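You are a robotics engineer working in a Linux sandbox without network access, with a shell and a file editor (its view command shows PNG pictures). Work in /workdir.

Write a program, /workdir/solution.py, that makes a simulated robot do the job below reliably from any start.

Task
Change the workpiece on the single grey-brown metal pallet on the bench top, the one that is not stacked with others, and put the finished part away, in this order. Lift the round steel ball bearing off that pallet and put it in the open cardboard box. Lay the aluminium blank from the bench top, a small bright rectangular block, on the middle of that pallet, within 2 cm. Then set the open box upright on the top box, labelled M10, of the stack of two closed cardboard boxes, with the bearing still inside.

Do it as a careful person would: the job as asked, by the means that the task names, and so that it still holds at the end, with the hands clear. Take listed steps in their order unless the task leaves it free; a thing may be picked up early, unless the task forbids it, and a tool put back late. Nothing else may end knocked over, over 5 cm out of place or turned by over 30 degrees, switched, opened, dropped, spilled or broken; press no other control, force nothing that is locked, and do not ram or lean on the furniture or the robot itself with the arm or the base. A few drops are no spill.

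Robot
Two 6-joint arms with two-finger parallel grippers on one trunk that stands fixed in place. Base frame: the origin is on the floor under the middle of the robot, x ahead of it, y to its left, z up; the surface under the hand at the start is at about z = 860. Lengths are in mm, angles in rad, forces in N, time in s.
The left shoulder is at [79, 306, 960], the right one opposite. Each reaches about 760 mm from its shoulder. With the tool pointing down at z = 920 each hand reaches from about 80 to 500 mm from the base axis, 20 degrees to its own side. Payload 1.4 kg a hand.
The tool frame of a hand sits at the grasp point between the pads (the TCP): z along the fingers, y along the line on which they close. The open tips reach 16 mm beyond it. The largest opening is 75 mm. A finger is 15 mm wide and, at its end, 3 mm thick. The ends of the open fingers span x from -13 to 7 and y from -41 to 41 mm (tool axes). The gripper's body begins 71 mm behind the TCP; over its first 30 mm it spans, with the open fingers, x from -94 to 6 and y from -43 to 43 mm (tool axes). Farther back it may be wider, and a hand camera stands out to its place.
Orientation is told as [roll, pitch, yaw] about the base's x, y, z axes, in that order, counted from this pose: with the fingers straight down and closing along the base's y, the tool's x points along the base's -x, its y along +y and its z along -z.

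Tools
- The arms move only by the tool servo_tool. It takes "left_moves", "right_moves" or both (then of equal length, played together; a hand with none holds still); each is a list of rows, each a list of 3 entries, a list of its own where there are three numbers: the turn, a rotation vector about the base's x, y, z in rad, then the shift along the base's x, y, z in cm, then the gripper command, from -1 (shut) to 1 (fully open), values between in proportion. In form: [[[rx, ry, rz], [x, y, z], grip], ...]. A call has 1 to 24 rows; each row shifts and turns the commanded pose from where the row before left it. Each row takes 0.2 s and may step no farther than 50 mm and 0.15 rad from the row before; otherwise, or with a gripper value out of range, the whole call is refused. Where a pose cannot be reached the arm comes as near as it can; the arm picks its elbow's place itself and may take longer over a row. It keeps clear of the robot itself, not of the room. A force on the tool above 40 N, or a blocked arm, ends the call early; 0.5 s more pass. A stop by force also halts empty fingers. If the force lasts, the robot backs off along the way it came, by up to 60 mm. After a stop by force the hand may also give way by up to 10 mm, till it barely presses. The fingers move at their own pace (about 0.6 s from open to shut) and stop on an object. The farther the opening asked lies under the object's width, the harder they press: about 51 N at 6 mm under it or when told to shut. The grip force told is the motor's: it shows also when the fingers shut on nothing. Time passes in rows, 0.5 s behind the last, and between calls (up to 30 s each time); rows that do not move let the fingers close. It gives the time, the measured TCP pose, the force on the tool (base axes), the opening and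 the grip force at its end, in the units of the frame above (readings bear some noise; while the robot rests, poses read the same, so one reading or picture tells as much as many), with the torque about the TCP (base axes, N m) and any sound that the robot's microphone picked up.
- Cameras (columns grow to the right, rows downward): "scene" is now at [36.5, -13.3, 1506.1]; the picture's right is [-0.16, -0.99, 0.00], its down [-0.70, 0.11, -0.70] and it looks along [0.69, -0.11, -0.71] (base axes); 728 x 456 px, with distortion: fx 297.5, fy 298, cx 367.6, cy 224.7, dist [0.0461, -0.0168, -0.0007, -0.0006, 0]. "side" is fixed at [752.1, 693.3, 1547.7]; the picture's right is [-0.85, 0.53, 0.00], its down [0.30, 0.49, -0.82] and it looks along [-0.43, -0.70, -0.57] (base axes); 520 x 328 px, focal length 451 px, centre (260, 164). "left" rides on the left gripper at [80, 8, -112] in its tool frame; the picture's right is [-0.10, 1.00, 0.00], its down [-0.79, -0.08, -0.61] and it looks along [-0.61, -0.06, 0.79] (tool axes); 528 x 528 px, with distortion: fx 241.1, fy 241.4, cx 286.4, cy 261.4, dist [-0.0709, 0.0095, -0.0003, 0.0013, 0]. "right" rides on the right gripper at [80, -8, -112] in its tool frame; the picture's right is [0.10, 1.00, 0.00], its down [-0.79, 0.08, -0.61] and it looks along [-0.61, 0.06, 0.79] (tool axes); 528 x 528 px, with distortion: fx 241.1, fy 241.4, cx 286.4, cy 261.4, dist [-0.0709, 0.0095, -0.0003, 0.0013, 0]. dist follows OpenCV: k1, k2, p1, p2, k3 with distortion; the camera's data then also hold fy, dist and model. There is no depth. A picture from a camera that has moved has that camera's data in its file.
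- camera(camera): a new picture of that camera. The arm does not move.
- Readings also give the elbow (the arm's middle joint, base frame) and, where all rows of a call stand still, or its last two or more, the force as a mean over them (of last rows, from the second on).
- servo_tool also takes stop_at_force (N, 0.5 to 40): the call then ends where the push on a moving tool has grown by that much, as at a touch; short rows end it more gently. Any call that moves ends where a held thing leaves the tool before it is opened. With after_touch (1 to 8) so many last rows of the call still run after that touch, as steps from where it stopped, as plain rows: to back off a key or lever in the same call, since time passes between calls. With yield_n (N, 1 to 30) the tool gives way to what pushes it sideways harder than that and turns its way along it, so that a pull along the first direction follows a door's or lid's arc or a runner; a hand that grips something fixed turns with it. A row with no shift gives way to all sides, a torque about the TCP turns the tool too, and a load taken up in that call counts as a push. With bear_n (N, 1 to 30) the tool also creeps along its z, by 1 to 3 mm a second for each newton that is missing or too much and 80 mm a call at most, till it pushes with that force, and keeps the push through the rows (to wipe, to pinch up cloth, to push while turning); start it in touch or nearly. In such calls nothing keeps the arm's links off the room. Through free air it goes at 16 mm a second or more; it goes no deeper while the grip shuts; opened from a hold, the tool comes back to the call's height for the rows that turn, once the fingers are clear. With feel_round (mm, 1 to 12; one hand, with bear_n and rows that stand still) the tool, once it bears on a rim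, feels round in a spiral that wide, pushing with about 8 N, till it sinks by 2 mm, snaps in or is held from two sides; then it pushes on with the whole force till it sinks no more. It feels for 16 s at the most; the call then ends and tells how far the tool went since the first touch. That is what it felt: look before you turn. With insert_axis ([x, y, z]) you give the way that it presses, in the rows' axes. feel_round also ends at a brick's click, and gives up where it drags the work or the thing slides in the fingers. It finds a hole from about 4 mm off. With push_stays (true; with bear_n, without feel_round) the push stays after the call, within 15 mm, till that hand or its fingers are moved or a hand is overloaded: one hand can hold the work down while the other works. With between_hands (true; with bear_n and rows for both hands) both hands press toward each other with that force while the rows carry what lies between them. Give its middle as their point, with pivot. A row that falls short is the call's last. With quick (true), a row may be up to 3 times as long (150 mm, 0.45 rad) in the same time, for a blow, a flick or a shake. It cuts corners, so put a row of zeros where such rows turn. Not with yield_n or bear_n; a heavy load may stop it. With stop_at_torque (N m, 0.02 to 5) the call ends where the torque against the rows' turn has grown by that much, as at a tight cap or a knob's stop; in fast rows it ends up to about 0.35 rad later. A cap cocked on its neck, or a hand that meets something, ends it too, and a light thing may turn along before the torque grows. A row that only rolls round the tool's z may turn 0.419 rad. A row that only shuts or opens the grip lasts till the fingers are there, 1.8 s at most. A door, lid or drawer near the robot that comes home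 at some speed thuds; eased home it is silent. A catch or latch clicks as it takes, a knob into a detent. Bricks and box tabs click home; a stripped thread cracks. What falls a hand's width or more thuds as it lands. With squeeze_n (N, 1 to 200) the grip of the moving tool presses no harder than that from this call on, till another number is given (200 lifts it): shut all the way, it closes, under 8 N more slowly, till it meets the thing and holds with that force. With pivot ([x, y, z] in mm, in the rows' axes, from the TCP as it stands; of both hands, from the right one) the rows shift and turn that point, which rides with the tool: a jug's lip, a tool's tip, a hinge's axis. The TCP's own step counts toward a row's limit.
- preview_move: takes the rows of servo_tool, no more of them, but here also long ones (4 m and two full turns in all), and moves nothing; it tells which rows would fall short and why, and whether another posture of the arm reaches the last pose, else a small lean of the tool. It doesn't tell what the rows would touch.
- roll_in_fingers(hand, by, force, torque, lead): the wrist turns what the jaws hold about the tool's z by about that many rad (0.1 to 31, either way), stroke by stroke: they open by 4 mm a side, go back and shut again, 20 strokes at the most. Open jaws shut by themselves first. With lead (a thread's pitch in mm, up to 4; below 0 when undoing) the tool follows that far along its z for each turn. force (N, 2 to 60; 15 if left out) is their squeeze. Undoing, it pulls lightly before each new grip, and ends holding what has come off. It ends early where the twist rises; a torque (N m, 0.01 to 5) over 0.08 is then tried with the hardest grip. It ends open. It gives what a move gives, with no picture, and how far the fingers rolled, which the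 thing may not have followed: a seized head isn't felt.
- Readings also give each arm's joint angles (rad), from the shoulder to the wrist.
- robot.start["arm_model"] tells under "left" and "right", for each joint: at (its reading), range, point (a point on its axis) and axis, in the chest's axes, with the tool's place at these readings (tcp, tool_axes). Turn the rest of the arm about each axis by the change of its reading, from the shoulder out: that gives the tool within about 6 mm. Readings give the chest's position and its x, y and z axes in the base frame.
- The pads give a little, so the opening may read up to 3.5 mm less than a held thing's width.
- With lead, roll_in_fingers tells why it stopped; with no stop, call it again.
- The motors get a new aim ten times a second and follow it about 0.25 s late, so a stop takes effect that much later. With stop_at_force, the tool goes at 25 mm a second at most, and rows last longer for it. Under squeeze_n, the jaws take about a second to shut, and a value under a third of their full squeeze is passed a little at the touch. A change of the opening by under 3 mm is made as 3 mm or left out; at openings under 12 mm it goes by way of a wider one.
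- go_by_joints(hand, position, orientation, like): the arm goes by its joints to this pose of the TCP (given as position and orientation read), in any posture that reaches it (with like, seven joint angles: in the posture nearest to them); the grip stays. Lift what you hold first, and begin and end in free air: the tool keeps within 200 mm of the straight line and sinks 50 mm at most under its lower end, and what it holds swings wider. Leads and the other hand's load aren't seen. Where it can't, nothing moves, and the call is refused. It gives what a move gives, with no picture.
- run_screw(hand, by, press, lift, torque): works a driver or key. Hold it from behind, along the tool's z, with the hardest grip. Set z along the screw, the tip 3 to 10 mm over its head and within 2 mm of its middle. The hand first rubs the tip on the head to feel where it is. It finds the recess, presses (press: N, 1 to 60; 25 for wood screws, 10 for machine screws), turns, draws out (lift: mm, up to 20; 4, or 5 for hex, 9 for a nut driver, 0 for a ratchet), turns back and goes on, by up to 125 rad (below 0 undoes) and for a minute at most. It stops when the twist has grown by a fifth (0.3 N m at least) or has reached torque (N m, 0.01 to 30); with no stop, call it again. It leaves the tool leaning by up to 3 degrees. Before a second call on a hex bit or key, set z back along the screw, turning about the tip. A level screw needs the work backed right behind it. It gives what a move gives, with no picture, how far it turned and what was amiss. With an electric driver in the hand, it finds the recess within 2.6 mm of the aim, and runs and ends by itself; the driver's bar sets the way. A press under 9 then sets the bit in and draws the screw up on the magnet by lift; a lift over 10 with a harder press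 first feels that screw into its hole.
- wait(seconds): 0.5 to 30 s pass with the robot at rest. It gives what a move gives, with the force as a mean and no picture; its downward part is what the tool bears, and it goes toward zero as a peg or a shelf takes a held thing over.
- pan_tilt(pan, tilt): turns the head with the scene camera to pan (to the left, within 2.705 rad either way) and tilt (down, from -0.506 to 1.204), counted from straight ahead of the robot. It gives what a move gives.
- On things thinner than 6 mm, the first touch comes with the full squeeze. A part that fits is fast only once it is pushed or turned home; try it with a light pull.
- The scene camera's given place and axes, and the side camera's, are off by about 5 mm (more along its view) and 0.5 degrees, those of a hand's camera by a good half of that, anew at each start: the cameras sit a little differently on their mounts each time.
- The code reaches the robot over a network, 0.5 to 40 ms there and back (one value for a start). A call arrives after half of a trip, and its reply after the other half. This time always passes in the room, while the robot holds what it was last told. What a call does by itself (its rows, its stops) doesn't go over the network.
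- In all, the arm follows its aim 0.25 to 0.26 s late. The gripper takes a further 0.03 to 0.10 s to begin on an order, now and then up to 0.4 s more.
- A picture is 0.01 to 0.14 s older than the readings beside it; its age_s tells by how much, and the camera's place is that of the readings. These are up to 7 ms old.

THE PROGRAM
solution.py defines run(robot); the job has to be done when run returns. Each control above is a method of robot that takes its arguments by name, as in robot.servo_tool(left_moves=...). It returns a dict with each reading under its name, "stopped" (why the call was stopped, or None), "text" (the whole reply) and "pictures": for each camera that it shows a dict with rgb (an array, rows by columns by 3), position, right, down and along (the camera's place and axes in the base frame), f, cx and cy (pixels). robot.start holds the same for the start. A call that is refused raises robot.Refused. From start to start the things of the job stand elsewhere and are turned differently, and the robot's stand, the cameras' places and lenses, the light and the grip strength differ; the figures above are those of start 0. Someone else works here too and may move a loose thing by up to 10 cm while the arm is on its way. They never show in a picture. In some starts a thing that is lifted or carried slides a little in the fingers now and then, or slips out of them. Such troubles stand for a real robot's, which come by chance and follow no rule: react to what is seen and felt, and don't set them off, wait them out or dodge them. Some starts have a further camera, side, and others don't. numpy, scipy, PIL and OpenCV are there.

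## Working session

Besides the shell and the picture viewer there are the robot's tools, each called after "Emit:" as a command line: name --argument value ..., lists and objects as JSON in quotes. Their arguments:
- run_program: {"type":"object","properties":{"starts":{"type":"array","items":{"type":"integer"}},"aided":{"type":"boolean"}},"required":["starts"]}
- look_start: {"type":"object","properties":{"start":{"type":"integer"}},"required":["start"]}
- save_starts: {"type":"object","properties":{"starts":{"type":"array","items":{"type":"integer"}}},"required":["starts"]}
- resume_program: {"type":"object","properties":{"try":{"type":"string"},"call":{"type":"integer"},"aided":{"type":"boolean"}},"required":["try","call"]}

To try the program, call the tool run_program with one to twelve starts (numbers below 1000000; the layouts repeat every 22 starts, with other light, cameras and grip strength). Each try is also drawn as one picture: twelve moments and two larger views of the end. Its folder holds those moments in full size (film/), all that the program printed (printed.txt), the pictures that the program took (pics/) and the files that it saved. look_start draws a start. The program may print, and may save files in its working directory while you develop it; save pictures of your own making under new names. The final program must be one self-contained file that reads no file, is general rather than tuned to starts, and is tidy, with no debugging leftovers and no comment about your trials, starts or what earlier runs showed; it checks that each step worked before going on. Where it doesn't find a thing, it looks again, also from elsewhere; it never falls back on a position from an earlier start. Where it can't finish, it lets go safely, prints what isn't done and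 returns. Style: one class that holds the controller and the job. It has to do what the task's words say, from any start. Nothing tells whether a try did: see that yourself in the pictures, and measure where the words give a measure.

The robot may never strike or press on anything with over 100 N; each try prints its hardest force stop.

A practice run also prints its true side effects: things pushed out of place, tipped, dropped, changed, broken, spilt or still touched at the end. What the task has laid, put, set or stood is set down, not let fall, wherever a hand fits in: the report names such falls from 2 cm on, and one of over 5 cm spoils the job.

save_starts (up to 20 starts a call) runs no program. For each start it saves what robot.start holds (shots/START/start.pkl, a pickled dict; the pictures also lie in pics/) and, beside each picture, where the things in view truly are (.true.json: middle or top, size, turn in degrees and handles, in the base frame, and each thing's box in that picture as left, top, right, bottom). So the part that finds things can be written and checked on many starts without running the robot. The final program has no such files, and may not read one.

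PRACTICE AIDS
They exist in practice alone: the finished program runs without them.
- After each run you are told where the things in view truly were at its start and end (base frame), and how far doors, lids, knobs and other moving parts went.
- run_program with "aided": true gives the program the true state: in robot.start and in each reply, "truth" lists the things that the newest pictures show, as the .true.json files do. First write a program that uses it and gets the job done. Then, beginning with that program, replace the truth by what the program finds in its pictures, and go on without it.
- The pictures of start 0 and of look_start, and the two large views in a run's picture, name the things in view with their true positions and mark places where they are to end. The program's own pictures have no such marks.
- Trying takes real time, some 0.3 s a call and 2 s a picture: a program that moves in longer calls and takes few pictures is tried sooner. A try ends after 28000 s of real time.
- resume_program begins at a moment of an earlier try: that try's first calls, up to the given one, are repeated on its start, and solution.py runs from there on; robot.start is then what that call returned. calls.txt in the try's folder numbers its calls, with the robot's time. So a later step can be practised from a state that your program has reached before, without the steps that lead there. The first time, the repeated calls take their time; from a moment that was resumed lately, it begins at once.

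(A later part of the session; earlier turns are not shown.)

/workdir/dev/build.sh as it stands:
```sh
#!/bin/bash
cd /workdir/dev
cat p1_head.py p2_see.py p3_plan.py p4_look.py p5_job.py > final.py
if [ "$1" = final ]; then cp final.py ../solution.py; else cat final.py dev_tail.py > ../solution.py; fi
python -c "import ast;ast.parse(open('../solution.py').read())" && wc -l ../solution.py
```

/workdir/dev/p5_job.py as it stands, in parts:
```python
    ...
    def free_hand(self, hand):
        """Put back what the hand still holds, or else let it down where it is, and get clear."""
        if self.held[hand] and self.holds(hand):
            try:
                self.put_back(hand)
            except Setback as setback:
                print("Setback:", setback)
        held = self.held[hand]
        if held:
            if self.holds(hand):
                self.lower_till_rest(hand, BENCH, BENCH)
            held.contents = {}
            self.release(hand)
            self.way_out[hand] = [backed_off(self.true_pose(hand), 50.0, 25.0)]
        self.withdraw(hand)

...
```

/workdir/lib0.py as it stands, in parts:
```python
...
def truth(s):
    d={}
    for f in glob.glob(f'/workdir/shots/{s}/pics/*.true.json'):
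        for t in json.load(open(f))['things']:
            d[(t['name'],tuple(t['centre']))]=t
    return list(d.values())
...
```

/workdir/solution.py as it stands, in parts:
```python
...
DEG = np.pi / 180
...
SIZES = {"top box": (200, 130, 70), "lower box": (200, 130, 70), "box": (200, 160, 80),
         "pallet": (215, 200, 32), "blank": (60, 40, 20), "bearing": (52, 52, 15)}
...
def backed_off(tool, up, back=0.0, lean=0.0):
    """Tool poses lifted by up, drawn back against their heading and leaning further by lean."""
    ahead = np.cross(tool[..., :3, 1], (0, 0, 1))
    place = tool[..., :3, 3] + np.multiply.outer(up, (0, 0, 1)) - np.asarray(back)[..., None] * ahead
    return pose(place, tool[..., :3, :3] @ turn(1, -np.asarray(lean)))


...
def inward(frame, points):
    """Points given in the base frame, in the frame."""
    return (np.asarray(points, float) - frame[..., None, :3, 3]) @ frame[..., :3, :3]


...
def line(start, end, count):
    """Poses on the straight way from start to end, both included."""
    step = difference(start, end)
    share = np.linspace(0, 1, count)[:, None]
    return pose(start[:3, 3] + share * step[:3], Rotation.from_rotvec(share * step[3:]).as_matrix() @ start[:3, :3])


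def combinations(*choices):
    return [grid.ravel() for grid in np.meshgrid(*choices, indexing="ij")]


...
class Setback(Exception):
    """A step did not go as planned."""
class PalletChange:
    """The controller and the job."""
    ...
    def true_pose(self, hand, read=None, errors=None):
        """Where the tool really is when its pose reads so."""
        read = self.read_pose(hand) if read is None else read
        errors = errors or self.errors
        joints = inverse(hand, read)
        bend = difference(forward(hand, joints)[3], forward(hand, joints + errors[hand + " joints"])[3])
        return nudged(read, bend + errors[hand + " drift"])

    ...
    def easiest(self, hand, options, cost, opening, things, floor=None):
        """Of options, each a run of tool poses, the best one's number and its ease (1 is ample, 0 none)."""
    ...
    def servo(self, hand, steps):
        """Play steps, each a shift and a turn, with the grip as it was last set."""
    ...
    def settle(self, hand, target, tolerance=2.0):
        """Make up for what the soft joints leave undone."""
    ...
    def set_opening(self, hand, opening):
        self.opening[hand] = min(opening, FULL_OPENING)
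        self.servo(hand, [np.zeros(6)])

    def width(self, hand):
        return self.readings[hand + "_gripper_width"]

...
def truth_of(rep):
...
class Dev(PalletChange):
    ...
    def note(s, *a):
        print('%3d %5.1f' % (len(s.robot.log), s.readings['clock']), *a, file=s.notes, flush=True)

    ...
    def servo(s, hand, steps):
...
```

```bash
cd /workdir; awk '$1>=10 && $1<=62' runs/011_start153/notes.txt | sed 's/  */ /g; s/\[ /[/g; s/| fin.*|/|/' | cut -c1-150 | grep -v "servo . 1 "; echo; n=$(grep "SETBACK.*left the" runs/011_start167/notes.txt | awk '{print $1}'); awk -v a=$((n-4)) -v b=$((n+10)) '$1>=a && $1<=b' runs/011_start167/notes.txt | sed 's/  */ /g; s/\[ /[/g; s/| fin.*|/|/' | cut -c1-150
```

```text
 10 39.9 servo r 22 ask [121.7 286.9 21.4] got [120.6 282.4 21.9] at [328.9 -204.5 1100.5] tilt 30 F [0.7 -0.4 1.3] w 75.0 
 11 39.9 look right () | 1.7s
 12 46.6 servo r 22 ask [-112.5 -282.5 -26.5] got [-113.4 -280.9 -23.8] at [211.8 -485.5 1084.2] tilt 21 F [1.9 1. 1.3] w 75.0 
 12 46.6 PICK blank
 14 74.0 servo r 22 ask [217.6 362.9 -134.5] got [220.5 365.1 -134. ] at [431.6 -121.5 949.3] tilt 23 F [-5.3 -4.1 -0.4] w 64.0 
 15 74.0 look right ('blank',) | bla[2 -1 0] 1.0s
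 18 76.5 look right ('blank',) | bla[2 -2 0] 0.2s
 19 77.8 servo r 3 ask [-0.8 -1.2 -32.9] got [0.6 -0.3 -30.5] at [436.1 -117. 917.8] tilt 24 F [2. 1.9 1.5] w 64.0 
 23 80.1 look right ('blank',) | bla[2 -2 0] 0.6s
 24 81.8 servo r 3 ask [0.4 -0.1 -34.8] got [3.5 2.5 -24.5] at [437.8 -115.3 890.8] tilt 24 F [-0.5 0.2 1.9] w 64.0 
 27 83.3 look right ('blank',) | bla[2 -2 0] 0.5s
 27 83.3 GRASP right blank 40
 29 87.4 servo r 7 ask [2.5 -0.4 71.7] got [-0.7 -2. 40.2] at [432.8 -118.7 918.9] tilt 24 F [-0.3 -0.9 0.2] w 0.0 stopped in row 6 (right hand): the 
 29 87.4 SETBACK the right hand was stopped: stopped in row 6 (right hand): the held thing left the tool; the commanded pose is now the measured one
 29 87.4 RELEASE right
 31 90.0 servo r 5 ask [-10.7 22.1 50.1] got [-9.7 14.7 43.1] at [423.1 -103.9 962.1] tilt 24 F [-2.7 -2.6 -2.2] w 75.0 
 34 92.2 OFF 8 [0.8 4.3 6.5] margin -0.06
 35 97.2 servo r 22 ask [-206.1 -380.6 117.7] got [-209.5 -386.4 113.1] at [211.1 -487.2 1075.6] tilt 19 F [0. 1.3 -2.5] w 75.0 
 35 97.2 WORK
 37 98.2 look scene ('top box', 'box', 'pallet', 'blank', 'bearing') | top 0.76/456 box 0.78/783 pal 0.89/293 bla 0.76/126 bea 0.97/91 low 0.89/251 | 
 37 98.2 PICK blank
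 39 125.7 servo r 22 ask [217.9 360.8 -127.1] got [221.9 366.6 -120.7] at [432.9 -121.1 956.4] tilt 20 F [6.4 3.6 2.5] w 64.0 
 41 126.4 look right ('blank',) | bla[2 -2 0] 0.9s
 43 128.0 look right ('blank',) | bla[2 -2 0] 0.1s
 44 129.3 servo r 3 ask [-1.3 -0.4 -34.5] got [-0.3 0.3 -34.7] at [434.1 -118.9 915.4] tilt 20 F [-6. -3.6 -0.3] w 64.0 
 45 129.3 look right ('blank',) | bla[2 -2 0] 0.3s
 46 130.7 servo r 3 ask [-0.8 -0.6 -34.9] got [0.2 0.9 -33.3] at [434. -118.1 882.3] tilt 20 F [1.3 0.5 2.2] w 64.0 
 48 131.4 look right ('blank',) | bla[2 -3 0] 0.2s
 48 131.4 GRASP right blank 40
 50 134.9 servo r 7 ask [1.2 -0.2 71.8] got [-2.5 -2.7 53.5] at [430.1 -121.6 932.4] tilt 20 F [-0.8 0.1 -3.7] w 39.6 
 51 135.8 servo r 2 ask [3.3 2.3 18. ] got [3.8 2.3 21. ] at [433.9 -119.3 953.4] tilt 20 F [7. 5.2 0.6] w 39.6 
 52 135.8 look right () | bla[2 -2 0] 0.7s
 52 135.8 LAY bench
 53 141.5 servo r 22 ask [60.1 -313.9 -15.9] got [54.4 -316.2 -7.4] at [488.8 -434. 945.8] tilt 20 F [-7.1 2.8 -3. ] w 39.6 
 56 143.0 look right ('pallet',) | bla[3 0 1] tilt 2/2 pal[3 0 0] 0.6s
 60 145.8 look right ('pallet',) | bla[3 0 1] pal[3 0 0] 0.6s
 60 145.8 SET_DOWN right 860.0
 61 147.8 servo r 4 ask [-0.1 1.4 -42.2] got [1.2 -0.3 -33.5] at [493.9 -438.2 905.9] tilt 22 F [4.3 -2.3 0.7] w 39.6 

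 82 136.0 servo r 1 ask [0. 0. 0.] got [0.9 -0.2 0. ] at [546.5 -335.5 910.7] tilt 33 F [-2.9 0.7 1.2] w 50.8 
 83 137.7 servo r 6 ask [-0.2 -0.8 69.5] got [-7. 0.1 52.3] at [539.5 -335.4 963.1] tilt 29 F [-2.5 0.3 -3.6] w 50.8 
 84 138.6 servo r 2 ask [6.2 -0.8 16.6] got [5.2 0.1 14. ] at [544.7 -335.4 977.1] tilt 31 F [6.7 -0.4 -1.9] w 50.8 
 85 138.6 look right () | bea[6 -4 0] tilt 1/2 0.4s
 85 138.6 LAY box
 86 141.8 servo r 22 ask [0.6 307.1 2.4] got [8.2 113.4 28.7] at [553.3 -221.6 1005.2] tilt 39 F [-0.5 -0.3 -0.4] w 0.0 stopped in row 9 (right hand):
 86 141.8 SETBACK the right hand was stopped: stopped in row 9 (right hand): the held thing left the tool; the commanded pose is now the measured one
 86 141.8 RELEASE right
 87 142.9 servo r 1 ask [0. 0. 0.] got [0. -0.2 0.1] at [553.3 -221.8 1005.3] tilt 39 F [-0.7 0. 0.6] w 64.0 
 88 144.4 servo r 5 ask [-24.2 -3. 50.2] got [-23.2 -3.7 40.8] at [530.1 -225.5 1046.2] tilt 38 F [-0.3 -0.6 -2. ] w 64.0 
 89 145.1 servo r 1 ask [-1.5 0.8 9. ] got [-2.1 0.4 11.6] at [528. -225.1 1057.8] tilt 40 F [1.6 -0.6 -0.8] w 64.0 
 90 150.1 servo r 22 ask [-320.1 -256.5 27.2] got [-317.5 -265.3 30.1] at [210.5 -490.4 1087.9] tilt 21 F [1.5 -1.7 2.3] w 64.0 
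 90 150.1 WORK
 92 151.1 look scene ('top box', 'box', 'pallet', 'blank', 'bearing') | 7 fits ; top 0.85/492 box 0.78/957 pal 0.91/314 bla 0.85/153 bea 0.98/99 low 0
 92 151.1 PICK bearing
 93 153.6 servo r 1 ask [0. 0. 0.] got [-0.3 -0.2 -0.1] at [210. -490.6 1087.7] tilt 21 F [2. -0.5 2.8] w 75.0 
 94 158.5 servo r 22 ask [345.3 220.2 -110.5] got [339.1 227.9 -107.2] at [549.1 -262.8 980.4] tilt 31 F [-8.4 -1.6 -2.5] w 75.0 
 95 158.5 look right ('bearing',) | bea[4 -4 1] 0.6s
 96 159.9 servo r 1 ask [6.6 0.6 -1.3] got [7.3 0.2 -0.6] at [556.1 -263.3 981.2] tilt 32 F [-0.8 -0.1 0.3] w 75.0 
```

View /workdir/runs/011_start167/film.png

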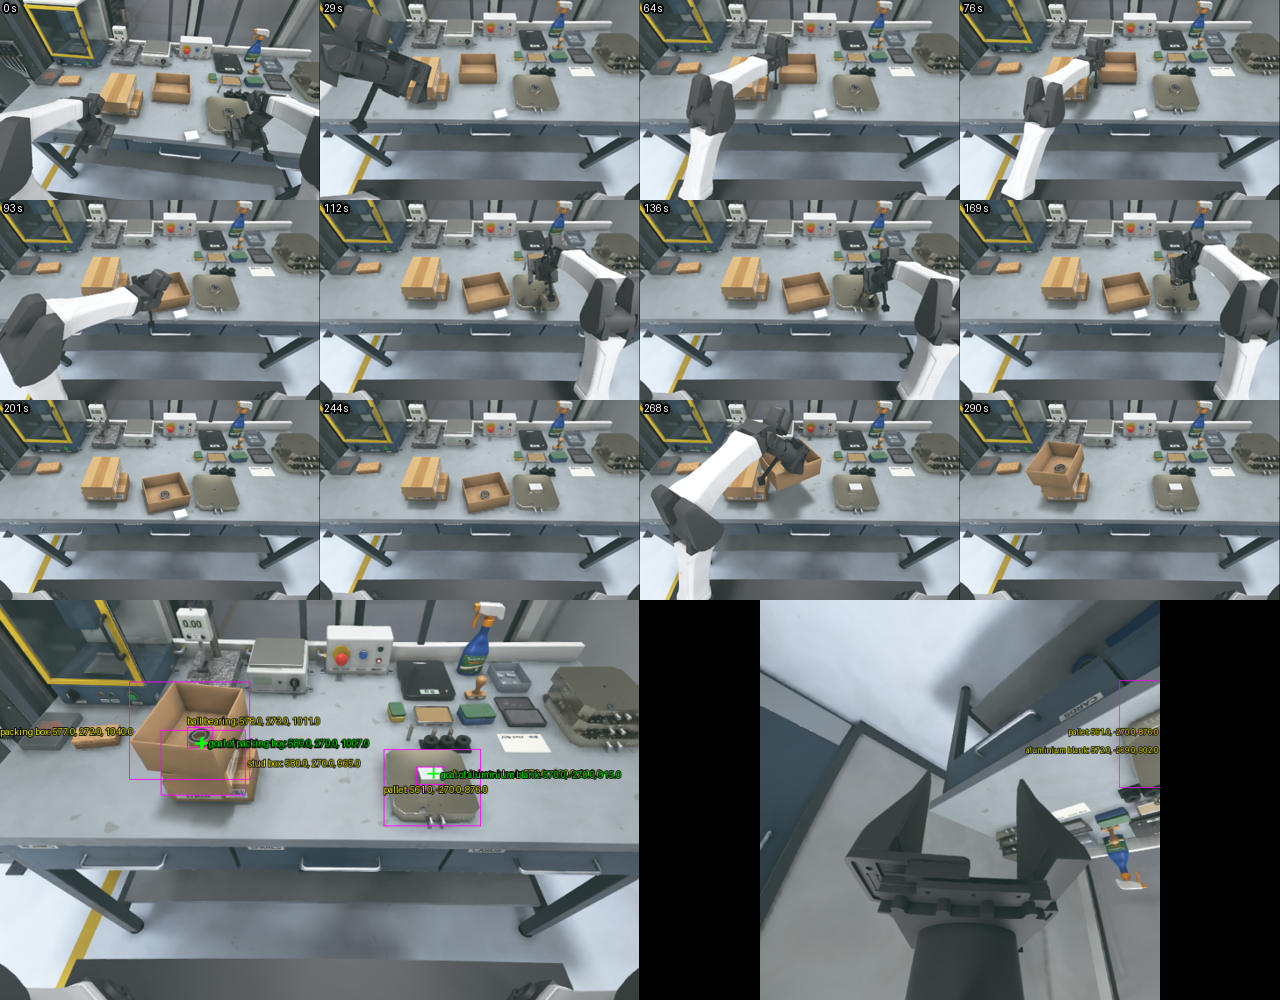

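```bash
cd /workdir/dev; python - <<'E'
def sub(f,a,b):
    s=open(f).read(); assert s.count(a)==1,(f,a,s.count(a)); open(f,'w').write(s.replace(a,b))
sub('p5_job.py','''            self.way_out[hand] = [backed_off(self.true_pose(hand), 50.0, 25.0)]
''','''            back, lean = combinations((25.0, 0.0, 45.0), (0, 10 * DEG))
            ways = backed_off(self.true_pose(hand), 50.0, back, lean)
            number, _ = self.easiest(hand, ways[:, None], lean, self.width(hand), self.things)
            self.way_out[hand] = [ways[number or 0]]
''')
E
cat > dev_fault.py <<'E'


# ---- development only: own faults, to exercise the recovery
def edge_of(s, other, F):
    q = inward(s.things[other], F[None, :3, 3])[0]
    return (np.abs(q[:2]) - np.array(SIZES[other][:2]) / 2).max()

RULES = {
    'boxhigh': ('box', lambda s, F: F[2, 3] > 1000),
    'boxshift': ('box', lambda s, F: np.linalg.norm((F - s.held_now.home)[:2, 3]) > 30),
    'boxover': ('box', lambda s, F: F[2, 3] > 1000 and np.linalg.norm((F - s.things['top box'])[:2, 3]) < 35),
    'gap': ('bearing', lambda s, F: edge_of(s, 'pallet', F) > 30),
    'bedge': ('bearing', lambda s, F: edge_of(s, 'pallet', F) > 8),
    'brim': ('bearing', lambda s, F: edge_of(s, 'box', F) < 8),
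    'kedge': ('blank', lambda s, F: edge_of(s, 'pallet', F) < 10),
}
_move = PalletChange.move


def faulty_move(s, hand, way, pace):
    held = s.held_now = s.held[hand]
    if not hasattr(s, 'fault'):
        t = truth_of(s.robot.start)['box']['centre']
        s.fault = FAULTS.get((int(t[0]), int(t[1]))); s.note('FAULT', s.fault)
    if held and s.fault:
        kind, rule = s.fault.split(':'); name, test = RULES[rule]
        if held.name == name:
            poses = [s.true_pose(hand)] + list(way)
            for i, (a, b) in enumerate(zip(poses, poses[1:])):
                for p in line(a, b, 30):
                    if test(s, p @ held.grip):
                        s.fault = None
                        _move(s, hand, list(way[:i]) + [p], pace); s.settle(hand, p, 4.0)
                        if kind == 'drop':
                            s.opening[hand] = min(held.width + 16, 75); s.servo(hand, [np.zeros(6)] * 4)
                            s.set_opening(hand, 0.0)
                        raise Setback('own fault')
    _move(s, hand, way, pace)


Dev.move = faulty_move
E
cat > fault.sh <<'E'
#!/bin/bash
# fault.sh layout=kind:rule ...
cd /workdir/dev; ./build.sh; cat dev_fault.py >> ../solution.py
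python - "$@" >> ../solution.py <<'P'
import sys; sys.path.insert(0,'/workdir'); from lib0 import truth
F={}
for a in sys.argv[1:]:
    s,f=a.split('='); c=[t for t in truth(int(s)) if t['name']=='packing box'][0]['centre']; F[(int(c[0]),int(c[1]))]=f
print('FAULTS =',F)
P
tail -1 ../solution.py
E
chmod +x fault.sh; ./fault.sh 2=drop:boxhigh 3=drop:boxshift 5=drop:gap 7=drop:bedge 9=drop:brim 12=drop:kedge 10=stop:boxhigh 17=stop:brim
```

```text
1598 ../solution.py
FAULTS = {(590, 64): 'drop:boxhigh', (578, 11): 'drop:boxshift', (561, -24): 'drop:gap', (576, -6): 'drop:bedge', (617, -11): 'drop:brim', (538, 18): 'drop:kedge', (557, 81): 'stop:boxhigh', (658, 33): 'stop:brim'}
```

```bash
cd /workdir; ls; ls dev; cat dev/build.sh dev/fault.sh dev/dev_fault.py dev/dev_tail.py; wc -l solution.py
```

```text
dev
kin0.py
lib0.py
mont.py
nt.sh
pics
runs
shots
solution.py
start0
v
alt1.py
base.py
build.sh
cal0.py
dev_fault.py
dev_tail.py
ex1.py
ex2.py
ex3.py
f0.py
fault.sh
final.py
fit0.py
g0.py
old1.py
p1_head.py
p2_see.py
p3_plan.py
p4_look.py
p5_job.py
rp.py
t_all.py
t_chart.py
t_e.py
t_end.py
t_find.py
t_fric.py
t_hand.py
t_health.py
t_hold.py
t_hold2.py
t_j.py
t_lay.py
t_moved.py
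t_plan.py
t_s.py
t_survey.py
vis0.py
#!/bin/bash
cd /workdir/dev
cat p1_head.py p2_see.py p3_plan.py p4_look.py p5_job.py > final.py
if [ "$1" = final ]; then cp final.py ../solution.py; else cat final.py dev_tail.py > ../solution.py; fi
python -c "import ast;ast.parse(open('../solution.py').read())" && wc -l ../solution.py
#!/bin/bash
# fault.sh layout=kind:rule ...
cd /workdir/dev; ./build.sh; cat dev_fault.py >> ../solution.py
python - "$@" >> ../solution.py <<'P'
import sys; sys.path.insert(0,'/workdir'); from lib0 import truth
F={}
for a in sys.argv[1:]:
    s,f=a.split('='); c=[t for t in truth(int(s)) if t['name']=='packing box'][0]['centre']; F[(int(c[0]),int(c[1]))]=f
print('FAULTS =',F)
P
tail -1 ../solution.py


# ---- development only: own faults, to exercise the recovery
def edge_of(s, other, F):
    q = inward(s.things[other], F[None, :3, 3])[0]
    return (np.abs(q[:2]) - np.array(SIZES[other][:2]) / 2).max()

RULES = {
    'boxhigh': ('box', lambda s, F: F[2, 3] > 1000),
    'boxshift': ('box', lambda s, F: np.linalg.norm((F - s.held_now.home)[:2, 3]) > 30),
    'boxover': ('box', lambda s, F: F[2, 3] > 1000 and np.linalg.norm((F - s.things['top box'])[:2, 3]) < 35),
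    'gap': ('bearing', lambda s, F: edge_of(s, 'pallet', F) > 30),
    'bedge': ('bearing', lambda s, F: edge_of(s, 'pallet', F) > 8),
    'brim': ('bearing', lambda s, F: edge_of(s, 'box', F) < 8),
    'kedge': ('blank', lambda s, F: edge_of(s, 'pallet', F) < 10),
}
_move = PalletChange.move


def faulty_move(s, hand, way, pace):
    held = s.held_now = s.held[hand]
    if not hasattr(s, 'fault'):
        t = truth_of(s.robot.start)['box']['centre']
        s.fault = FAULTS.get((int(t[0]), int(t[1]))); s.note('FAULT', s.fault)
    if held and s.fault:
        kind, rule = s.fault.split(':'); name, test = RULES[rule]
        if held.name == name:
            poses = [s.true_pose(hand)] + list(way)
            for i, (a, b) in enumerate(zip(poses, poses[1:])):
                for p in line(a, b, 30):
                    if test(s, p @ held.grip):
                        s.fault = None
                        _move(s, hand, list(way[:i]) + [p], pace); s.settle(hand, p, 4.0)
                        if kind == 'drop':
                            s.opening[hand] = min(held.width + 16, 75); s.servo(hand, [np.zeros(6)] * 4)
                            s.set_opening(hand, 0.0)
                        raise Setback('own fault')
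    _move(s, hand, way, pace)


Dev.move = faulty_move


# ---- development only
import pickle, time, copy, traceback
np.set_printoptions(precision=1, suppress=True, linewidth=200)
NAMES = {'packing box': 'box', 'pallet': 'pallet', 'ball bearing': 'bearing', 'aluminium blank': 'blank'}


def truth_of(rep):
    out = {}
    for t in rep.get('truth') or []:
        n = NAMES.get(t['name']) or (t['name'] == 'stud box' and ('top box' if t['centre'][2] > 930 else 'lower box'))
        if n and not (n == 'pallet' and (t['centre'][1] < -480 or t['centre'][0] > 700)):
            out[n] = t
    return out


class Logged:
    def __init__(s, robot):
        s.r = robot; s.start = robot.start; s.Refused = robot.Refused; s.log = []; s.truth = {}

    def __getattr__(s, name):
        def call(**k):
            rep = getattr(s.r, name)(**k)
            s.log.append((name, k, {a: b for a, b in rep.items() if a != 'pictures'}))
            if name == 'camera':
                s.last_pic = rep; s.truth = truth_of(rep)
            return rep
        return call


class Dev(PalletChange):
    def __init__(s, robot):
        super().__init__(robot); s.notes = open('notes.txt', 'w'); s.snaps = []

    def note(s, *a):
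        print('%3d %5.1f' % (len(s.robot.log), s.readings['clock']), *a, file=s.notes, flush=True)

    def state(s):
        return copy.deepcopy({k: getattr(s, k) for k in ('things', 'held', 'opening', 'errors', 'covariance', 'way_out', 'gauged', 'shifts')} | {'readings': {k: v for k, v in s.readings.items() if k != 'pictures'}})

    def fit(s, view, names):
        f = super().fit(view, names)
        s.fits.append(' '.join('%s %.2f/%d' % (n[:3], f.share[n], f.length[n]) for n in f.share if f.length[n]) if f else 'none')
        return f
    fits = []

    def look(s, camera, *wanted):
        st = s.state(); s.fits = []; t = time.process_time()
        seen = super().look(camera, *wanted); miss = [n for n in wanted if n not in seen]
        s.snaps.append(dict(call=len(s.robot.log), camera=camera, wanted=wanted, before=st, after=s.state(), rep=s.robot.last_pic))
        err = ''
        for n, tr in s.robot.truth.items():
            if n in s.things:
                e = outward(s.things[n], [(-9 * (n == 'pallet'), 0, SIZES[n][2] / 2)])[0] - tr['centre']
                if (n in wanted and len(wanted) < 3) or np.abs(e).max() > 16 or any(h and h.name == n for h in s.held.values()):
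                    err += ' %s%s' % (n[:3], e.round().astype(int)) + (' tilt %.0f/%.0f' % (tilt_of(s.things[n]) / DEG, tr['tilt']) if tr.get('tilt', 0) > 1.5 or tilt_of(s.things[n]) > 1.5 * DEG else '')
        s.note('look', camera, wanted, 'MISS %s' % miss if miss else '', '|', ' ; '.join(s.fits[-4:] if len(s.fits) < 7 else ['%d fits' % len(s.fits), s.fits[-1]]), '|', err, '%.1fs' % (time.process_time() - t))
        return seen

    def servo(s, hand, steps):
        a = s.true_pose(hand)
        try:
            super().servo(hand, steps)
        finally:
            b = s.true_pose(hand)
            s.note('   servo', hand[0], len(steps), 'ask', np.sum(steps, 0)[:3], 'got', difference(a, b)[:3], 'at', b[:3, 3], 'tilt %.0f' % (tilt_of(b) / DEG), 'F', np.array(s.readings[hand + '_ft_force']), 'w', s.width(hand), s.readings['stopped'] or '')


def _settle(s, hand, target, tolerance=2.0):
    try:
        PalletChange.settle(s, hand, target, tolerance)
    finally:
        m = difference(s.true_pose(hand), target); off = max(np.linalg.norm(m[:3]), 90 * np.linalg.norm(m[3:]))
        if off > 7: s.note('OFF %.0f' % off, m[:3], 'margin %.2f' % s.joint_margin(hand, target))


Dev.settle = _settle


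def traced(name):
    def method(s, *a, **k):
        s.note(name.upper(), *[x for x in a if isinstance(x, (str, int, float))])
        try:
            return getattr(PalletChange, name)(s, *a, **k)
        except Setback as e:
            if not hasattr(e, 'told'):
                e.told = True; s.note('SETBACK', e)
            raise
    return method


for _n in 'pick lay move_box set_down grasp release put_back gauge work'.split():
    setattr(Dev, _n, traced(_n))


def run(robot):
    r = Logged(robot); J = Dev(r)
    try:
        J.run()
    except Exception:
        traceback.print_exc(); J.note(traceback.format_exc())
    finally:
        pickle.dump(dict(log=r.log, snaps=J.snaps), open('log.pkl', 'wb'))
1640 solution.py
```

Emit:
run_program --starts '[2,3,5,7,9,12,10,17]' --aided true

```text
start 2: the program ran to its end; ended at 699 s after 297 calls; force stops 0; side effects: packing box was dropped, not set down; packing box was let fall 14 cm into its place; picture: runs/012_start2/film.png
truly, at the start (base frame, mm): ball bearing middle [520.0, -220.0, 899.0], turned 0.0 degrees; packing box middle [590.0, 64.0, 900.0], turned 98.0 degrees; aluminium blank middle [390.0, -43.0, 870.0], turned 43.0 degrees; pallet middle [511.0, -220.0, 876.0], turned 0.0 degrees; stud box middle [530.0, 320.0, 965.0], turned 0.0 degrees; stud box middle [530.0, 320.0, 895.0], turned 90.0 degrees; dowel pin middle [670.0, -300.0, 895.0], turned 0.0 degrees; dowel block middle [670.0, -300.0, 875.0], turned -90.0 degrees; dowel pin middle [670.0, -255.0, 895.0], turned 0.0 degrees; left bench drawer middle [533.0, 553.0, 711.0], slid to 0.0 (shut 0.0, open 380.0); right bench drawer middle [533.0, -553.0, 711.0], slid to 0.0 (shut 0.0, open 380.0); dowel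 pin middle [700.0, -200.0, 887.0], turned 0.0 degrees; middle bench drawer middle [533.0, 0.0, 711.0], slid to 0.0 (shut 0.0, open 380.0)
truly, at the end (base frame, mm): ball bearing middle [509.0, 86.0, 871.0], turned 41.0 degrees; packing box middle [508.0, 84.0, 900.0], turned 144.0 degrees; aluminium blank middle [524.0, -218.0, 902.0], turned 10.0 degrees; pallet middle [511.0, -220.0, 876.0], turned 0.0 degrees; stud box middle [530.0, 320.0, 965.0], turned 0.0 degrees; stud box middle [530.0, 320.0, 895.0], turned 90.0 degrees
truly, parts that move: left bench drawer slides from 0 (shut) to 380 (open) mm: 0 at the start, 0 to 0 on the way, 0 at the end; right bench drawer slides from 0 (shut) to 380 (open) mm: 0 at the start, 0 to 0 on the way, 0 at the end; middle bench drawer slides from 0 (shut) to 380 (open) mm: 0 at the start, 0 to 0 on the way, 0 at the end; heater switch turns from 0 (shut) to 90 (open) degrees: 0 at the start, 0 to 0 on the way, 0 at the end
Setback: the right hand was stopped: stopped in row 7 (right hand): the held thing left the tool; the commanded pose is now the measured one
Setback: own fault
Setback: the right hand doesn't see the bearing
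Setback: the right hand doesn't see the bearing
Setback: the right hand doesn't see the bearing
Setback: the right hand doesn't see the bearing
Setback: the right hand doesn't see the bearing
Setback: the right hand doesn't see the bearing
Setback: the right hand doesn't see the bearing
Setback: the right hand doesn't see the bearing
Setback: the right hand doesn't see the bearing
Setback: the right hand doesn't see the bearing
Setback: the right hand doesn't see the bearing
Setback: the right hand doesn't see the bearing
Setback: the right hand doesn't see the bearing
Setback: the right hand doesn't see the bearing
Not done: bearing into the box, box onto the stack

start 3: the program ran to its end; ended at 284 s after 196 calls; force stops 0; side effects: none; picture: runs/012_start3/film.png
truly, at the start (base frame, mm): ball bearing middle [520.0, -270.0, 899.0], turned 0.0 degrees; packing box middle [578.0, 11.0, 900.0], turned 97.0 degrees; aluminium blank middle [406.0, -45.0, 870.0], turned -75.0 degrees; pallet middle [511.0, -270.0, 876.0], turned 0.0 degrees; stud box middle [530.0, 270.0, 965.0], turned 0.0 degrees; stud box middle [530.0, 270.0, 895.0], turned 90.0 degrees; left bench drawer middle [533.0, 503.0, 711.0], slid to 0.0 (shut 0.0, open 380.0); dowel pin middle [670.0, -305.0, 895.0], turned 0.0 degrees; dowel pin middle [670.0, -350.0, 895.0], turned 0.0 degrees; dowel block middle [670.0, -350.0, 875.0], turned -90.0 degrees; middle bench drawer middle [533.0, -50.0, 711.0], slid to 0.0 (shut 0.0, open 380.0); dowel pin middle [700.0, -250.0, 887.0], turned 0.0 degrees; right bench drawer middle [533.0, -603.0, 711.0], slid to 0.0 (shut 0.0, open 380.0)
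truly, at the end (base frame, mm): ball bearing middle [532.0, 268.0, 1011.0], turned 97.0 degrees; packing box middle [531.0, 270.0, 1040.0], turned -180.0 degrees; aluminium blank middle [522.0, -271.0, 902.0], turned -178.0 degrees; pallet middle [511.0, -270.0, 876.0], turned 0.0 degrees; stud box middle [530.0, 270.0, 965.0], turned 0.0 degrees; stud box middle [530.0, 270.0, 895.0], turned 90.0 degrees
truly, parts that move: left bench drawer slides from 0 (shut) to 380 (open) mm: 0 at the start, 0 to 0 on the way, 0 at the end; middle bench drawer slides from 0 (shut) to 380 (open) mm: 0 at the start, 0 to 0 on the way, 0 at the end; right bench drawer slides from 0 (shut) to 380 (open) mm: 0 at the start, 0 to 0 on the way, 0 at the end; heater switch turns from 0 (shut) to 90 (open) degrees: 0 at the start, 0 to 0 on the way, 0 at the end; gauge lifting handle slides from 0 (shut) to 42 (open) mm: -0 at the start, -0 to -0 on the way, -0 at the end; cell stop button slides from 0 (shut) to 6 (open) mm: 0 at the start, 0 to 0 on the way, 0 at the end
Setback: own fault
Setback: the left hand doesn't see the box
The job is done.

start 5: the program ran to its end; ended at 322 s after 230 calls; force stops 0; side effects: none; picture: runs/012_start5/film.png
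truly, at the start (base frame, mm): ball bearing middle [470.0, -320.0, 899.0], turned 0.0 degrees; packing box middle [561.0, -24.0, 900.0], turned -60.0 degrees; aluminium blank middle [336.0, -161.0, 870.0], turned 124.0 degrees; pallet middle [461.0, -320.0, 876.0], turned 0.0 degrees; stud box middle [480.0, 220.0, 965.0], turned 0.0 degrees; left bench drawer middle [483.0, 453.0, 711.0], slid to 0.0 (shut 0.0, open 380.0); stud box middle [480.0, 220.0, 895.0], turned 90.0 degrees; sanding block middle [630.0, 580.0, 875.0], turned -80.0 degrees; dowel pin middle [620.0, -355.0, 895.0], turned 0.0 degrees; middle bench drawer middle [483.0, -100.0, 711.0], slid to 0.0 (shut 0.0, open 380.0); dowel pin middle [620.0, -400.0, 895.0], turned 0.0 degrees; dowel block middle [620.0, -400.0, 875.0], turned -90.0 degrees; dowel pin middle [650.0, -300.0, 887.0], turned 0.0 degrees; steel plate middle [655.0, 720.0, 870.0], turned 0.0 degrees; marker start button middle [782.0, 530.0, 900.0], slid to -0.0 (shut 0.0, open 4.0); right bench drawer middle [483.0, -653.0, 711.0], slid to 0.0 (shut 0.0, open 380.0)
truly, at the end (base frame, mm): ball bearing middle [477.0, 218.0, 1011.0], turned 94.0 degrees; packing box middle [480.0, 220.0, 1040.0], turned 1.0 degrees; aluminium blank middle [474.0, -321.0, 902.0], turned 176.0 degrees; pallet middle [461.0, -320.0, 876.0], turned 0.0 degrees; stud box middle [480.0, 220.0, 965.0], turned 0.0 degrees; stud box middle [480.0, 220.0, 895.0], turned 90.0 degrees
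truly, parts that move: left bench drawer slides from 0 (shut) to 380 (open) mm: 0 at the start, 0 to 0 on the way, 0 at the end; middle bench drawer slides from 0 (shut) to 380 (open) mm: 0 at the start, 0 to 0 on the way, 0 at the end; marker start button slides from 0 (shut) to 4 (open) mm: -0 at the start, -0 to -0 on the way, -0 at the end; right bench drawer slides from 0 (shut) to 380 (open) mm: 0 at the start, 0 to 0 on the way, 0 at the end; bench scale tare button slides from 0 (shut) to 2 (open) mm: -0 at the start, -0 to -0 on the way, -0 at the end; heater switch turns from 0 (shut) to 90 (open) degrees: 0 at the start, 0 to 0 on the way, 0 at the end; cell stop button slides from 0 (shut) to 6 (open) mm: 0 at the start, 0 to 0 on the way, 0 at the end; gauge lifting handle slides from 0 (shut) to 42 (open) mm: -0 at the start, -0 to -0 on the way, -0 at the end
Setback: the right hand was stopped: stopped in row 1 (right hand): the held thing left the tool; the commanded pose is now the measured one
Setback: the right hand was stopped: stopped in row 4 (right hand): the held thing left the tool; the commanded pose is now the measured one
Setback: the bearing isn't where it was
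Setback: the right hand was stopped: stopped in row 5 (right hand): the held thing left the tool; the commanded pose is now the measured one
Setback: the right hand was stopped: stopped in row 2 (right hand): the held thing left the tool; the commanded pose is now the measured one
The job is done.

start 7: the program ran to its end; ended at 618 s after 113 calls; force stops 0; side effects: bearing was dropped, not set down; ball bearing was let fall 9 cm into its place; picture: runs/012_start7/film.png
truly, at the start (base frame, mm): ball bearing middle [520.0, -220.0, 899.0], turned 0.0 degrees; packing box middle [576.0, -6.0, 900.0], turned -176.0 degrees; aluminium blank middle [394.0, -58.0, 870.0], turned 19.0 degrees; pallet middle [511.0, -220.0, 876.0], turned 0.0 degrees; stud box middle [530.0, 320.0, 965.0], turned 0.0 degrees; stud box middle [530.0, 320.0, 895.0], turned 90.0 degrees; dowel pin middle [670.0, -300.0, 895.0], turned 0.0 degrees; dowel block middle [670.0, -300.0, 875.0], turned -90.0 degrees; dowel pin middle [670.0, -255.0, 895.0], turned 0.0 degrees; right bench drawer middle [533.0, -553.0, 711.0], slid to 0.0 (shut 0.0, open 380.0); left bench drawer middle [533.0, 553.0, 711.0], slid to 0.0 (shut 0.0, open 380.0); dowel pin middle [700.0, -200.0, 887.0], turned 0.0 degrees; middle bench drawer middle [533.0, 0.0, 711.0], slid to 0.0 (shut 0.0, open 380.0); job card middle [690.0, -530.0, 860.0], turned -90.0 degrees
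truly, at the end (base frame, mm): ball bearing middle [479.0, -107.0, 886.0], turned 14.0 degrees; packing box middle [499.0, 41.0, 900.0], turned 120.0 degrees; aluminium blank middle [394.0, -58.0, 870.0], turned 19.0 degrees; pallet middle [511.0, -220.0, 876.0], turned 0.0 degrees; stud box middle [530.0, 320.0, 965.0], turned 0.0 degrees; stud box middle [530.0, 320.0, 895.0], turned 90.0 degrees
truly, parts that move: right bench drawer slides from 0 (shut) to 380 (open) mm: 0 at the start, 0 to 0 on the way, 0 at the end; left bench drawer slides from 0 (shut) to 380 (open) mm: 0 at the start, 0 to 0 on the way, 0 at the end; middle bench drawer slides from 0 (shut) to 380 (open) mm: 0 at the start, 0 to 0 on the way, 0 at the end
Setback: the bearing isn't where it was
Setback: own fault
Setback: the bearing cannot be reached
Setback: the bearing cannot be reached
Setback: the bearing cannot be reached
Setback: the bearing cannot be reached
Setback: the bearing cannot be reached
Setback: the bearing cannot be reached
Setback: the bearing cannot be reached
Setback: the bearing cannot be reached
Setback: the bearing cannot be reached
Setback: the bearing cannot be reached
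Setback: the bearing cannot be reached
Setback: the bearing cannot be reached
Setback: the bearing cannot be reached
Setback: the bearing cannot be reached
Setback: the bearing cannot be reached
Setback: the bearing cannot be reached
Not done: bearing into the box, blank onto the pallet, box onto the stack

start 9: the program ran to its end; ended at 313 s after 223 calls; force stops 0; side effects: none; picture: runs/012_start9/film.png
truly, at the start (base frame, mm): ball bearing middle [470.0, -270.0, 899.0], turned 0.0 degrees; packing box middle [617.0, -11.0, 900.0], turned 15.0 degrees; aluminium blank middle [357.0, -110.0, 870.0], turned -73.0 degrees; pallet middle [461.0, -270.0, 876.0], turned 0.0 degrees; stud box middle [480.0, 270.0, 965.0], turned 0.0 degrees; dowel pin middle [620.0, -305.0, 895.0], turned 0.0 degrees; dowel pin middle [620.0, -350.0, 895.0], turned 0.0 degrees; dowel block middle [620.0, -350.0, 875.0], turned -90.0 degrees; stud box middle [480.0, 270.0, 895.0], turned 90.0 degrees; dowel pin middle [650.0, -250.0, 887.0], turned 0.0 degrees; middle bench drawer middle [483.0, -50.0, 711.0], slid to 0.0 (shut 0.0, open 380.0); right bench drawer middle [483.0, -603.0, 711.0], slid to 0.0 (shut 0.0, open 380.0); left bench drawer middle [483.0, 503.0, 711.0], slid to 0.0 (shut 0.0, open 380.0); job card middle [640.0, -580.0, 860.0], turned -90.0 degrees; oil pad tin middle [750.0, -340.0, 869.0], turned -90.0 degrees
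truly, at the end (base frame, mm): ball bearing middle [486.0, 270.0, 1011.0], turned -35.0 degrees; packing box middle [484.0, 270.0, 1040.0], turned 0.0 degrees; aluminium blank middle [471.0, -271.0, 902.0], turned -176.0 degrees; pallet middle [461.0, -270.0, 876.0], turned 0.0 degrees; stud box middle [480.0, 270.0, 965.0], turned 0.0 degrees; stud box middle [480.0, 270.0, 895.0], turned 90.0 degrees
truly, parts that move: middle bench drawer slides from 0 (shut) to 380 (open) mm: 0 at the start, 0 to 0 on the way, 0 at the end; right bench drawer slides from 0 (shut) to 380 (open) mm: 0 at the start, 0 to 0 on the way, 0 at the end; left bench drawer slides from 0 (shut) to 380 (open) mm: 0 at the start, 0 to 0 on the way, 0 at the end; heater switch turns from 0 (shut) to 90 (open) degrees: 0 at the start, 0 to 0 on the way, 0 at the end; cell stop button slides from 0 (shut) to 6 (open) mm: 0 at the start, 0 to 0 on the way, 0 at the end; gauge lifting handle slides from 0 (shut) to 42 (open) mm: -0 at the start, -0 to -0 on the way, -0 at the end; reset button slides from 0 (shut) to 4 (open) mm: -0 at the start, -0 to -0 on the way, -0 at the end
Setback: own fault
The job is done.

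start 12: the program ran to its end; ended at 248 s after 167 calls; force stops 0; side effects: none; picture: runs/012_start12/film.png
truly, at the start (base frame, mm): ball bearing middle [470.0, -220.0, 899.0], turned 0.0 degrees; packing box middle [538.0, 18.0, 900.0], turned -23.0 degrees; aluminium blank middle [341.0, -55.0, 870.0], turned -84.0 degrees; pallet middle [461.0, -220.0, 876.0], turned 0.0 degrees; stud box middle [480.0, 320.0, 965.0], turned 0.0 degrees; stud box middle [480.0, 320.0, 895.0], turned 90.0 degrees; dowel pin middle [620.0, -300.0, 895.0], turned 0.0 degrees; dowel block middle [620.0, -300.0, 875.0], turned -90.0 degrees; dowel pin middle [620.0, -255.0, 895.0], turned 0.0 degrees; right bench drawer middle [483.0, -553.0, 711.0], slid to 0.0 (shut 0.0, open 380.0); dowel pin middle [650.0, -200.0, 887.0], turned 0.0 degrees; middle bench drawer middle [483.0, 0.0, 711.0], slid to 0.0 (shut 0.0, open 380.0); job card middle [640.0, -530.0, 860.0], turned -90.0 degrees; left bench drawer middle [483.0, 553.0, 711.0], slid to 0.0 (shut 0.0, open 380.0); oil pad tin middle [750.0, -290.0, 869.0], turned -90.0 degrees
truly, at the end (base frame, mm): ball bearing middle [483.0, 320.0, 1011.0], turned 69.0 degrees; packing box middle [480.0, 321.0, 1040.0], turned 0.0 degrees; aluminium blank middle [475.0, -221.0, 902.0], turned 101.0 degrees; pallet middle [461.0, -220.0, 876.0], turned 0.0 degrees; stud box middle [480.0, 320.0, 965.0], turned 0.0 degrees; stud box middle [480.0, 320.0, 895.0], turned 90.0 degrees
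truly, parts that move: right bench drawer slides from 0 (shut) to 380 (open) mm: 0 at the start, 0 to 0 on the way, 0 at the end; middle bench drawer slides from 0 (shut) to 380 (open) mm: 0 at the start, 0 to 0 on the way, 0 at the end; left bench drawer slides from 0 (shut) to 380 (open) mm: 0 at the start, 0 to 0 on the way, 0 at the end; heater switch turns from 0 (shut) to 90 (open) degrees: 0 at the start, 0 to 0 on the way, 0 at the end; cell stop button slides from 0 (shut) to 6 (open) mm: 0 at the start, 0 to 0 on the way, 0 at the end; reset button slides from 0 (shut) to 4 (open) mm: -0 at the start, -0 to -0 on the way, -0 at the end; gauge lifting handle slides from 0 (shut) to 42 (open) mm: -0 at the start, -0 to -0 on the way, -0 at the end; marker start button slides from 0 (shut) to 4 (open) mm: -0 at the start, -0 to -0 on the way, -0 at the end
Setback: the blank isn't where it was
Setback: own fault
The job is done.

start 10: the program ran to its end; ended at 316 s after 221 calls; force stops 0; side effects: none; picture: runs/012_start10/film.png
truly, at the start (base frame, mm): ball bearing middle [520.0, -220.0, 899.0], turned 0.0 degrees; packing box middle [557.0, 81.0, 900.0], turned 91.0 degrees; aluminium blank middle [386.0, -66.0, 870.0], turned -7.0 degrees; pallet middle [511.0, -220.0, 876.0], turned 0.0 degrees; stud box middle [530.0, 320.0, 965.0], turned 0.0 degrees; stud box middle [530.0, 320.0, 895.0], turned 90.0 degrees; dowel pin middle [670.0, -300.0, 895.0], turned 0.0 degrees; dowel block middle [670.0, -300.0, 875.0], turned -90.0 degrees; dowel pin middle [670.0, -255.0, 895.0], turned 0.0 degrees; right bench drawer middle [533.0, -553.0, 711.0], slid to 0.0 (shut 0.0, open 380.0); left bench drawer middle [533.0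, 553.0, 711.0], slid to 0.0 (shut 0.0, open 380.0); dowel pin middle [700.0, -200.0, 887.0], turned 0.0 degrees; middle bench drawer middle [533.0, 0.0, 711.0], slid to 0.0 (shut 0.0, open 380.0); job card middle [690.0, -530.0, 860.0], turned -90.0 degrees
truly, at the end (base frame, mm): ball bearing middle [532.0, 319.0, 1011.0], turned 96.0 degrees; packing box middle [532.0, 322.0, 1040.0], turned -180.0 degrees; aluminium blank middle [521.0, -220.0, 902.0], turned 11.0 degrees; pallet middle [511.0, -220.0, 876.0], turned 0.0 degrees; stud box middle [530.0, 320.0, 965.0], turned 0.0 degrees; stud box middle [530.0, 320.0, 895.0], turned 90.0 degrees
truly, parts that move: right bench drawer slides from 0 (shut) to 380 (open) mm: 0 at the start, 0 to 0 on the way, 0 at the end; left bench drawer slides from 0 (shut) to 380 (open) mm: 0 at the start, 0 to 0 on the way, 0 at the end; middle bench drawer slides from 0 (shut) to 380 (open) mm: 0 at the start, 0 to 0 on the way, 0 at the end; heater switch turns from 0 (shut) to 90 (open) degrees: 0 at the start, 0 to 0 on the way, 0 at the end; cell stop button slides from 0 (shut) to 6 (open) mm: 0 at the start, 0 to 0 on the way, 0 at the end; reset button slides from 0 (shut) to 4 (open) mm: -0 at the start, -0 to -0 on the way, -0 at the end; gauge lifting handle slides from 0 (shut) to 42 (open) mm: -0 at the start, -0 to -0 on the way, -0 at the end
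Setback: the left hand doesn't see the box
Setback: own fault
The job is done.

start 17: the program ran to its end; ended at 335 s after 241 calls; force stops 0; side effects: none; picture: runs/012_start17/film.png
truly, at the start (base frame, mm): ball bearing middle [520.0, -220.0, 899.0], turned 0.0 degrees; packing box middle [658.0, 33.0, 900.0], turned 103.0 degrees; aluminium blank middle [379.0, 21.0, 870.0], turned -90.0 degrees; pallet middle [511.0, -220.0, 876.0], turned 0.0 degrees; stud box middle [530.0, 320.0, 965.0], turned 0.0 degrees; stud box middle [530.0, 320.0, 895.0], turned 90.0 degrees; dowel pin middle [670.0, -300.0, 895.0], turned 0.0 degrees; dowel block middle [670.0, -300.0, 875.0], turned -90.0 degrees; dowel pin middle [670.0, -255.0, 895.0], turned 0.0 degrees; right bench drawer middle [533.0, -553.0, 711.0], slid to 0.0 (shut 0.0, open 380.0); left bench drawer middle [533.0, 553.0, 711.0], slid to 0.0 (shut 0.0, open 380.0); dowel pin middle [700.0, -200.0, 887.0], turned 0.0 degrees; middle bench drawer middle [533.0, 0.0, 711.0], slid to 0.0 (shut 0.0, open 380.0); job card middle [690.0, -530.0, 860.0], turned -90.0 degrees
truly, at the end (base frame, mm): ball bearing middle [530.0, 323.0, 1011.0], turned 96.0 degrees; packing box middle [530.0, 322.0, 1040.0], turned 180.0 degrees; aluminium blank middle [525.0, -219.0, 902.0], turned -80.0 degrees; pallet middle [511.0, -220.0, 876.0], turned 0.0 degrees; stud box middle [530.0, 320.0, 965.0], turned 0.0 degrees; stud box middle [530.0, 320.0, 895.0], turned 90.0 degrees
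truly, parts that move: right bench drawer slides from 0 (shut) to 380 (open) mm: 0 at the start, 0 to 0 on the way, 0 at the end; left bench drawer slides from 0 (shut) to 380 (open) mm: 0 at the start, 0 to 0 on the way, 0 at the end; middle bench drawer slides from 0 (shut) to 380 (open) mm: 0 at the start, 0 to 0 on the way, 0 at the end; heater switch turns from 0 (shut) to 90 (open) degrees: 0 at the start, 0 to 0 on the way, 0 at the end; cell stop button slides from 0 (shut) to 6 (open) mm: 0 at the start, 0 to 0 on the way, 0 at the end; gauge lifting handle slides from 0 (shut) to 42 (open) mm: -0 at the start, -0 to -0 on the way, -0 at the end; reset button slides from 0 (shut) to 4 (open) mm: -0 at the start, -0 to -0 on the way, -0 at the end
Setback: the bearing isn't where it was
Setback: own fault
Setback: the right hand was stopped: stopped in row 6 (right hand): the held thing left the tool; the commanded pose is now the measured one
The job is done.
```

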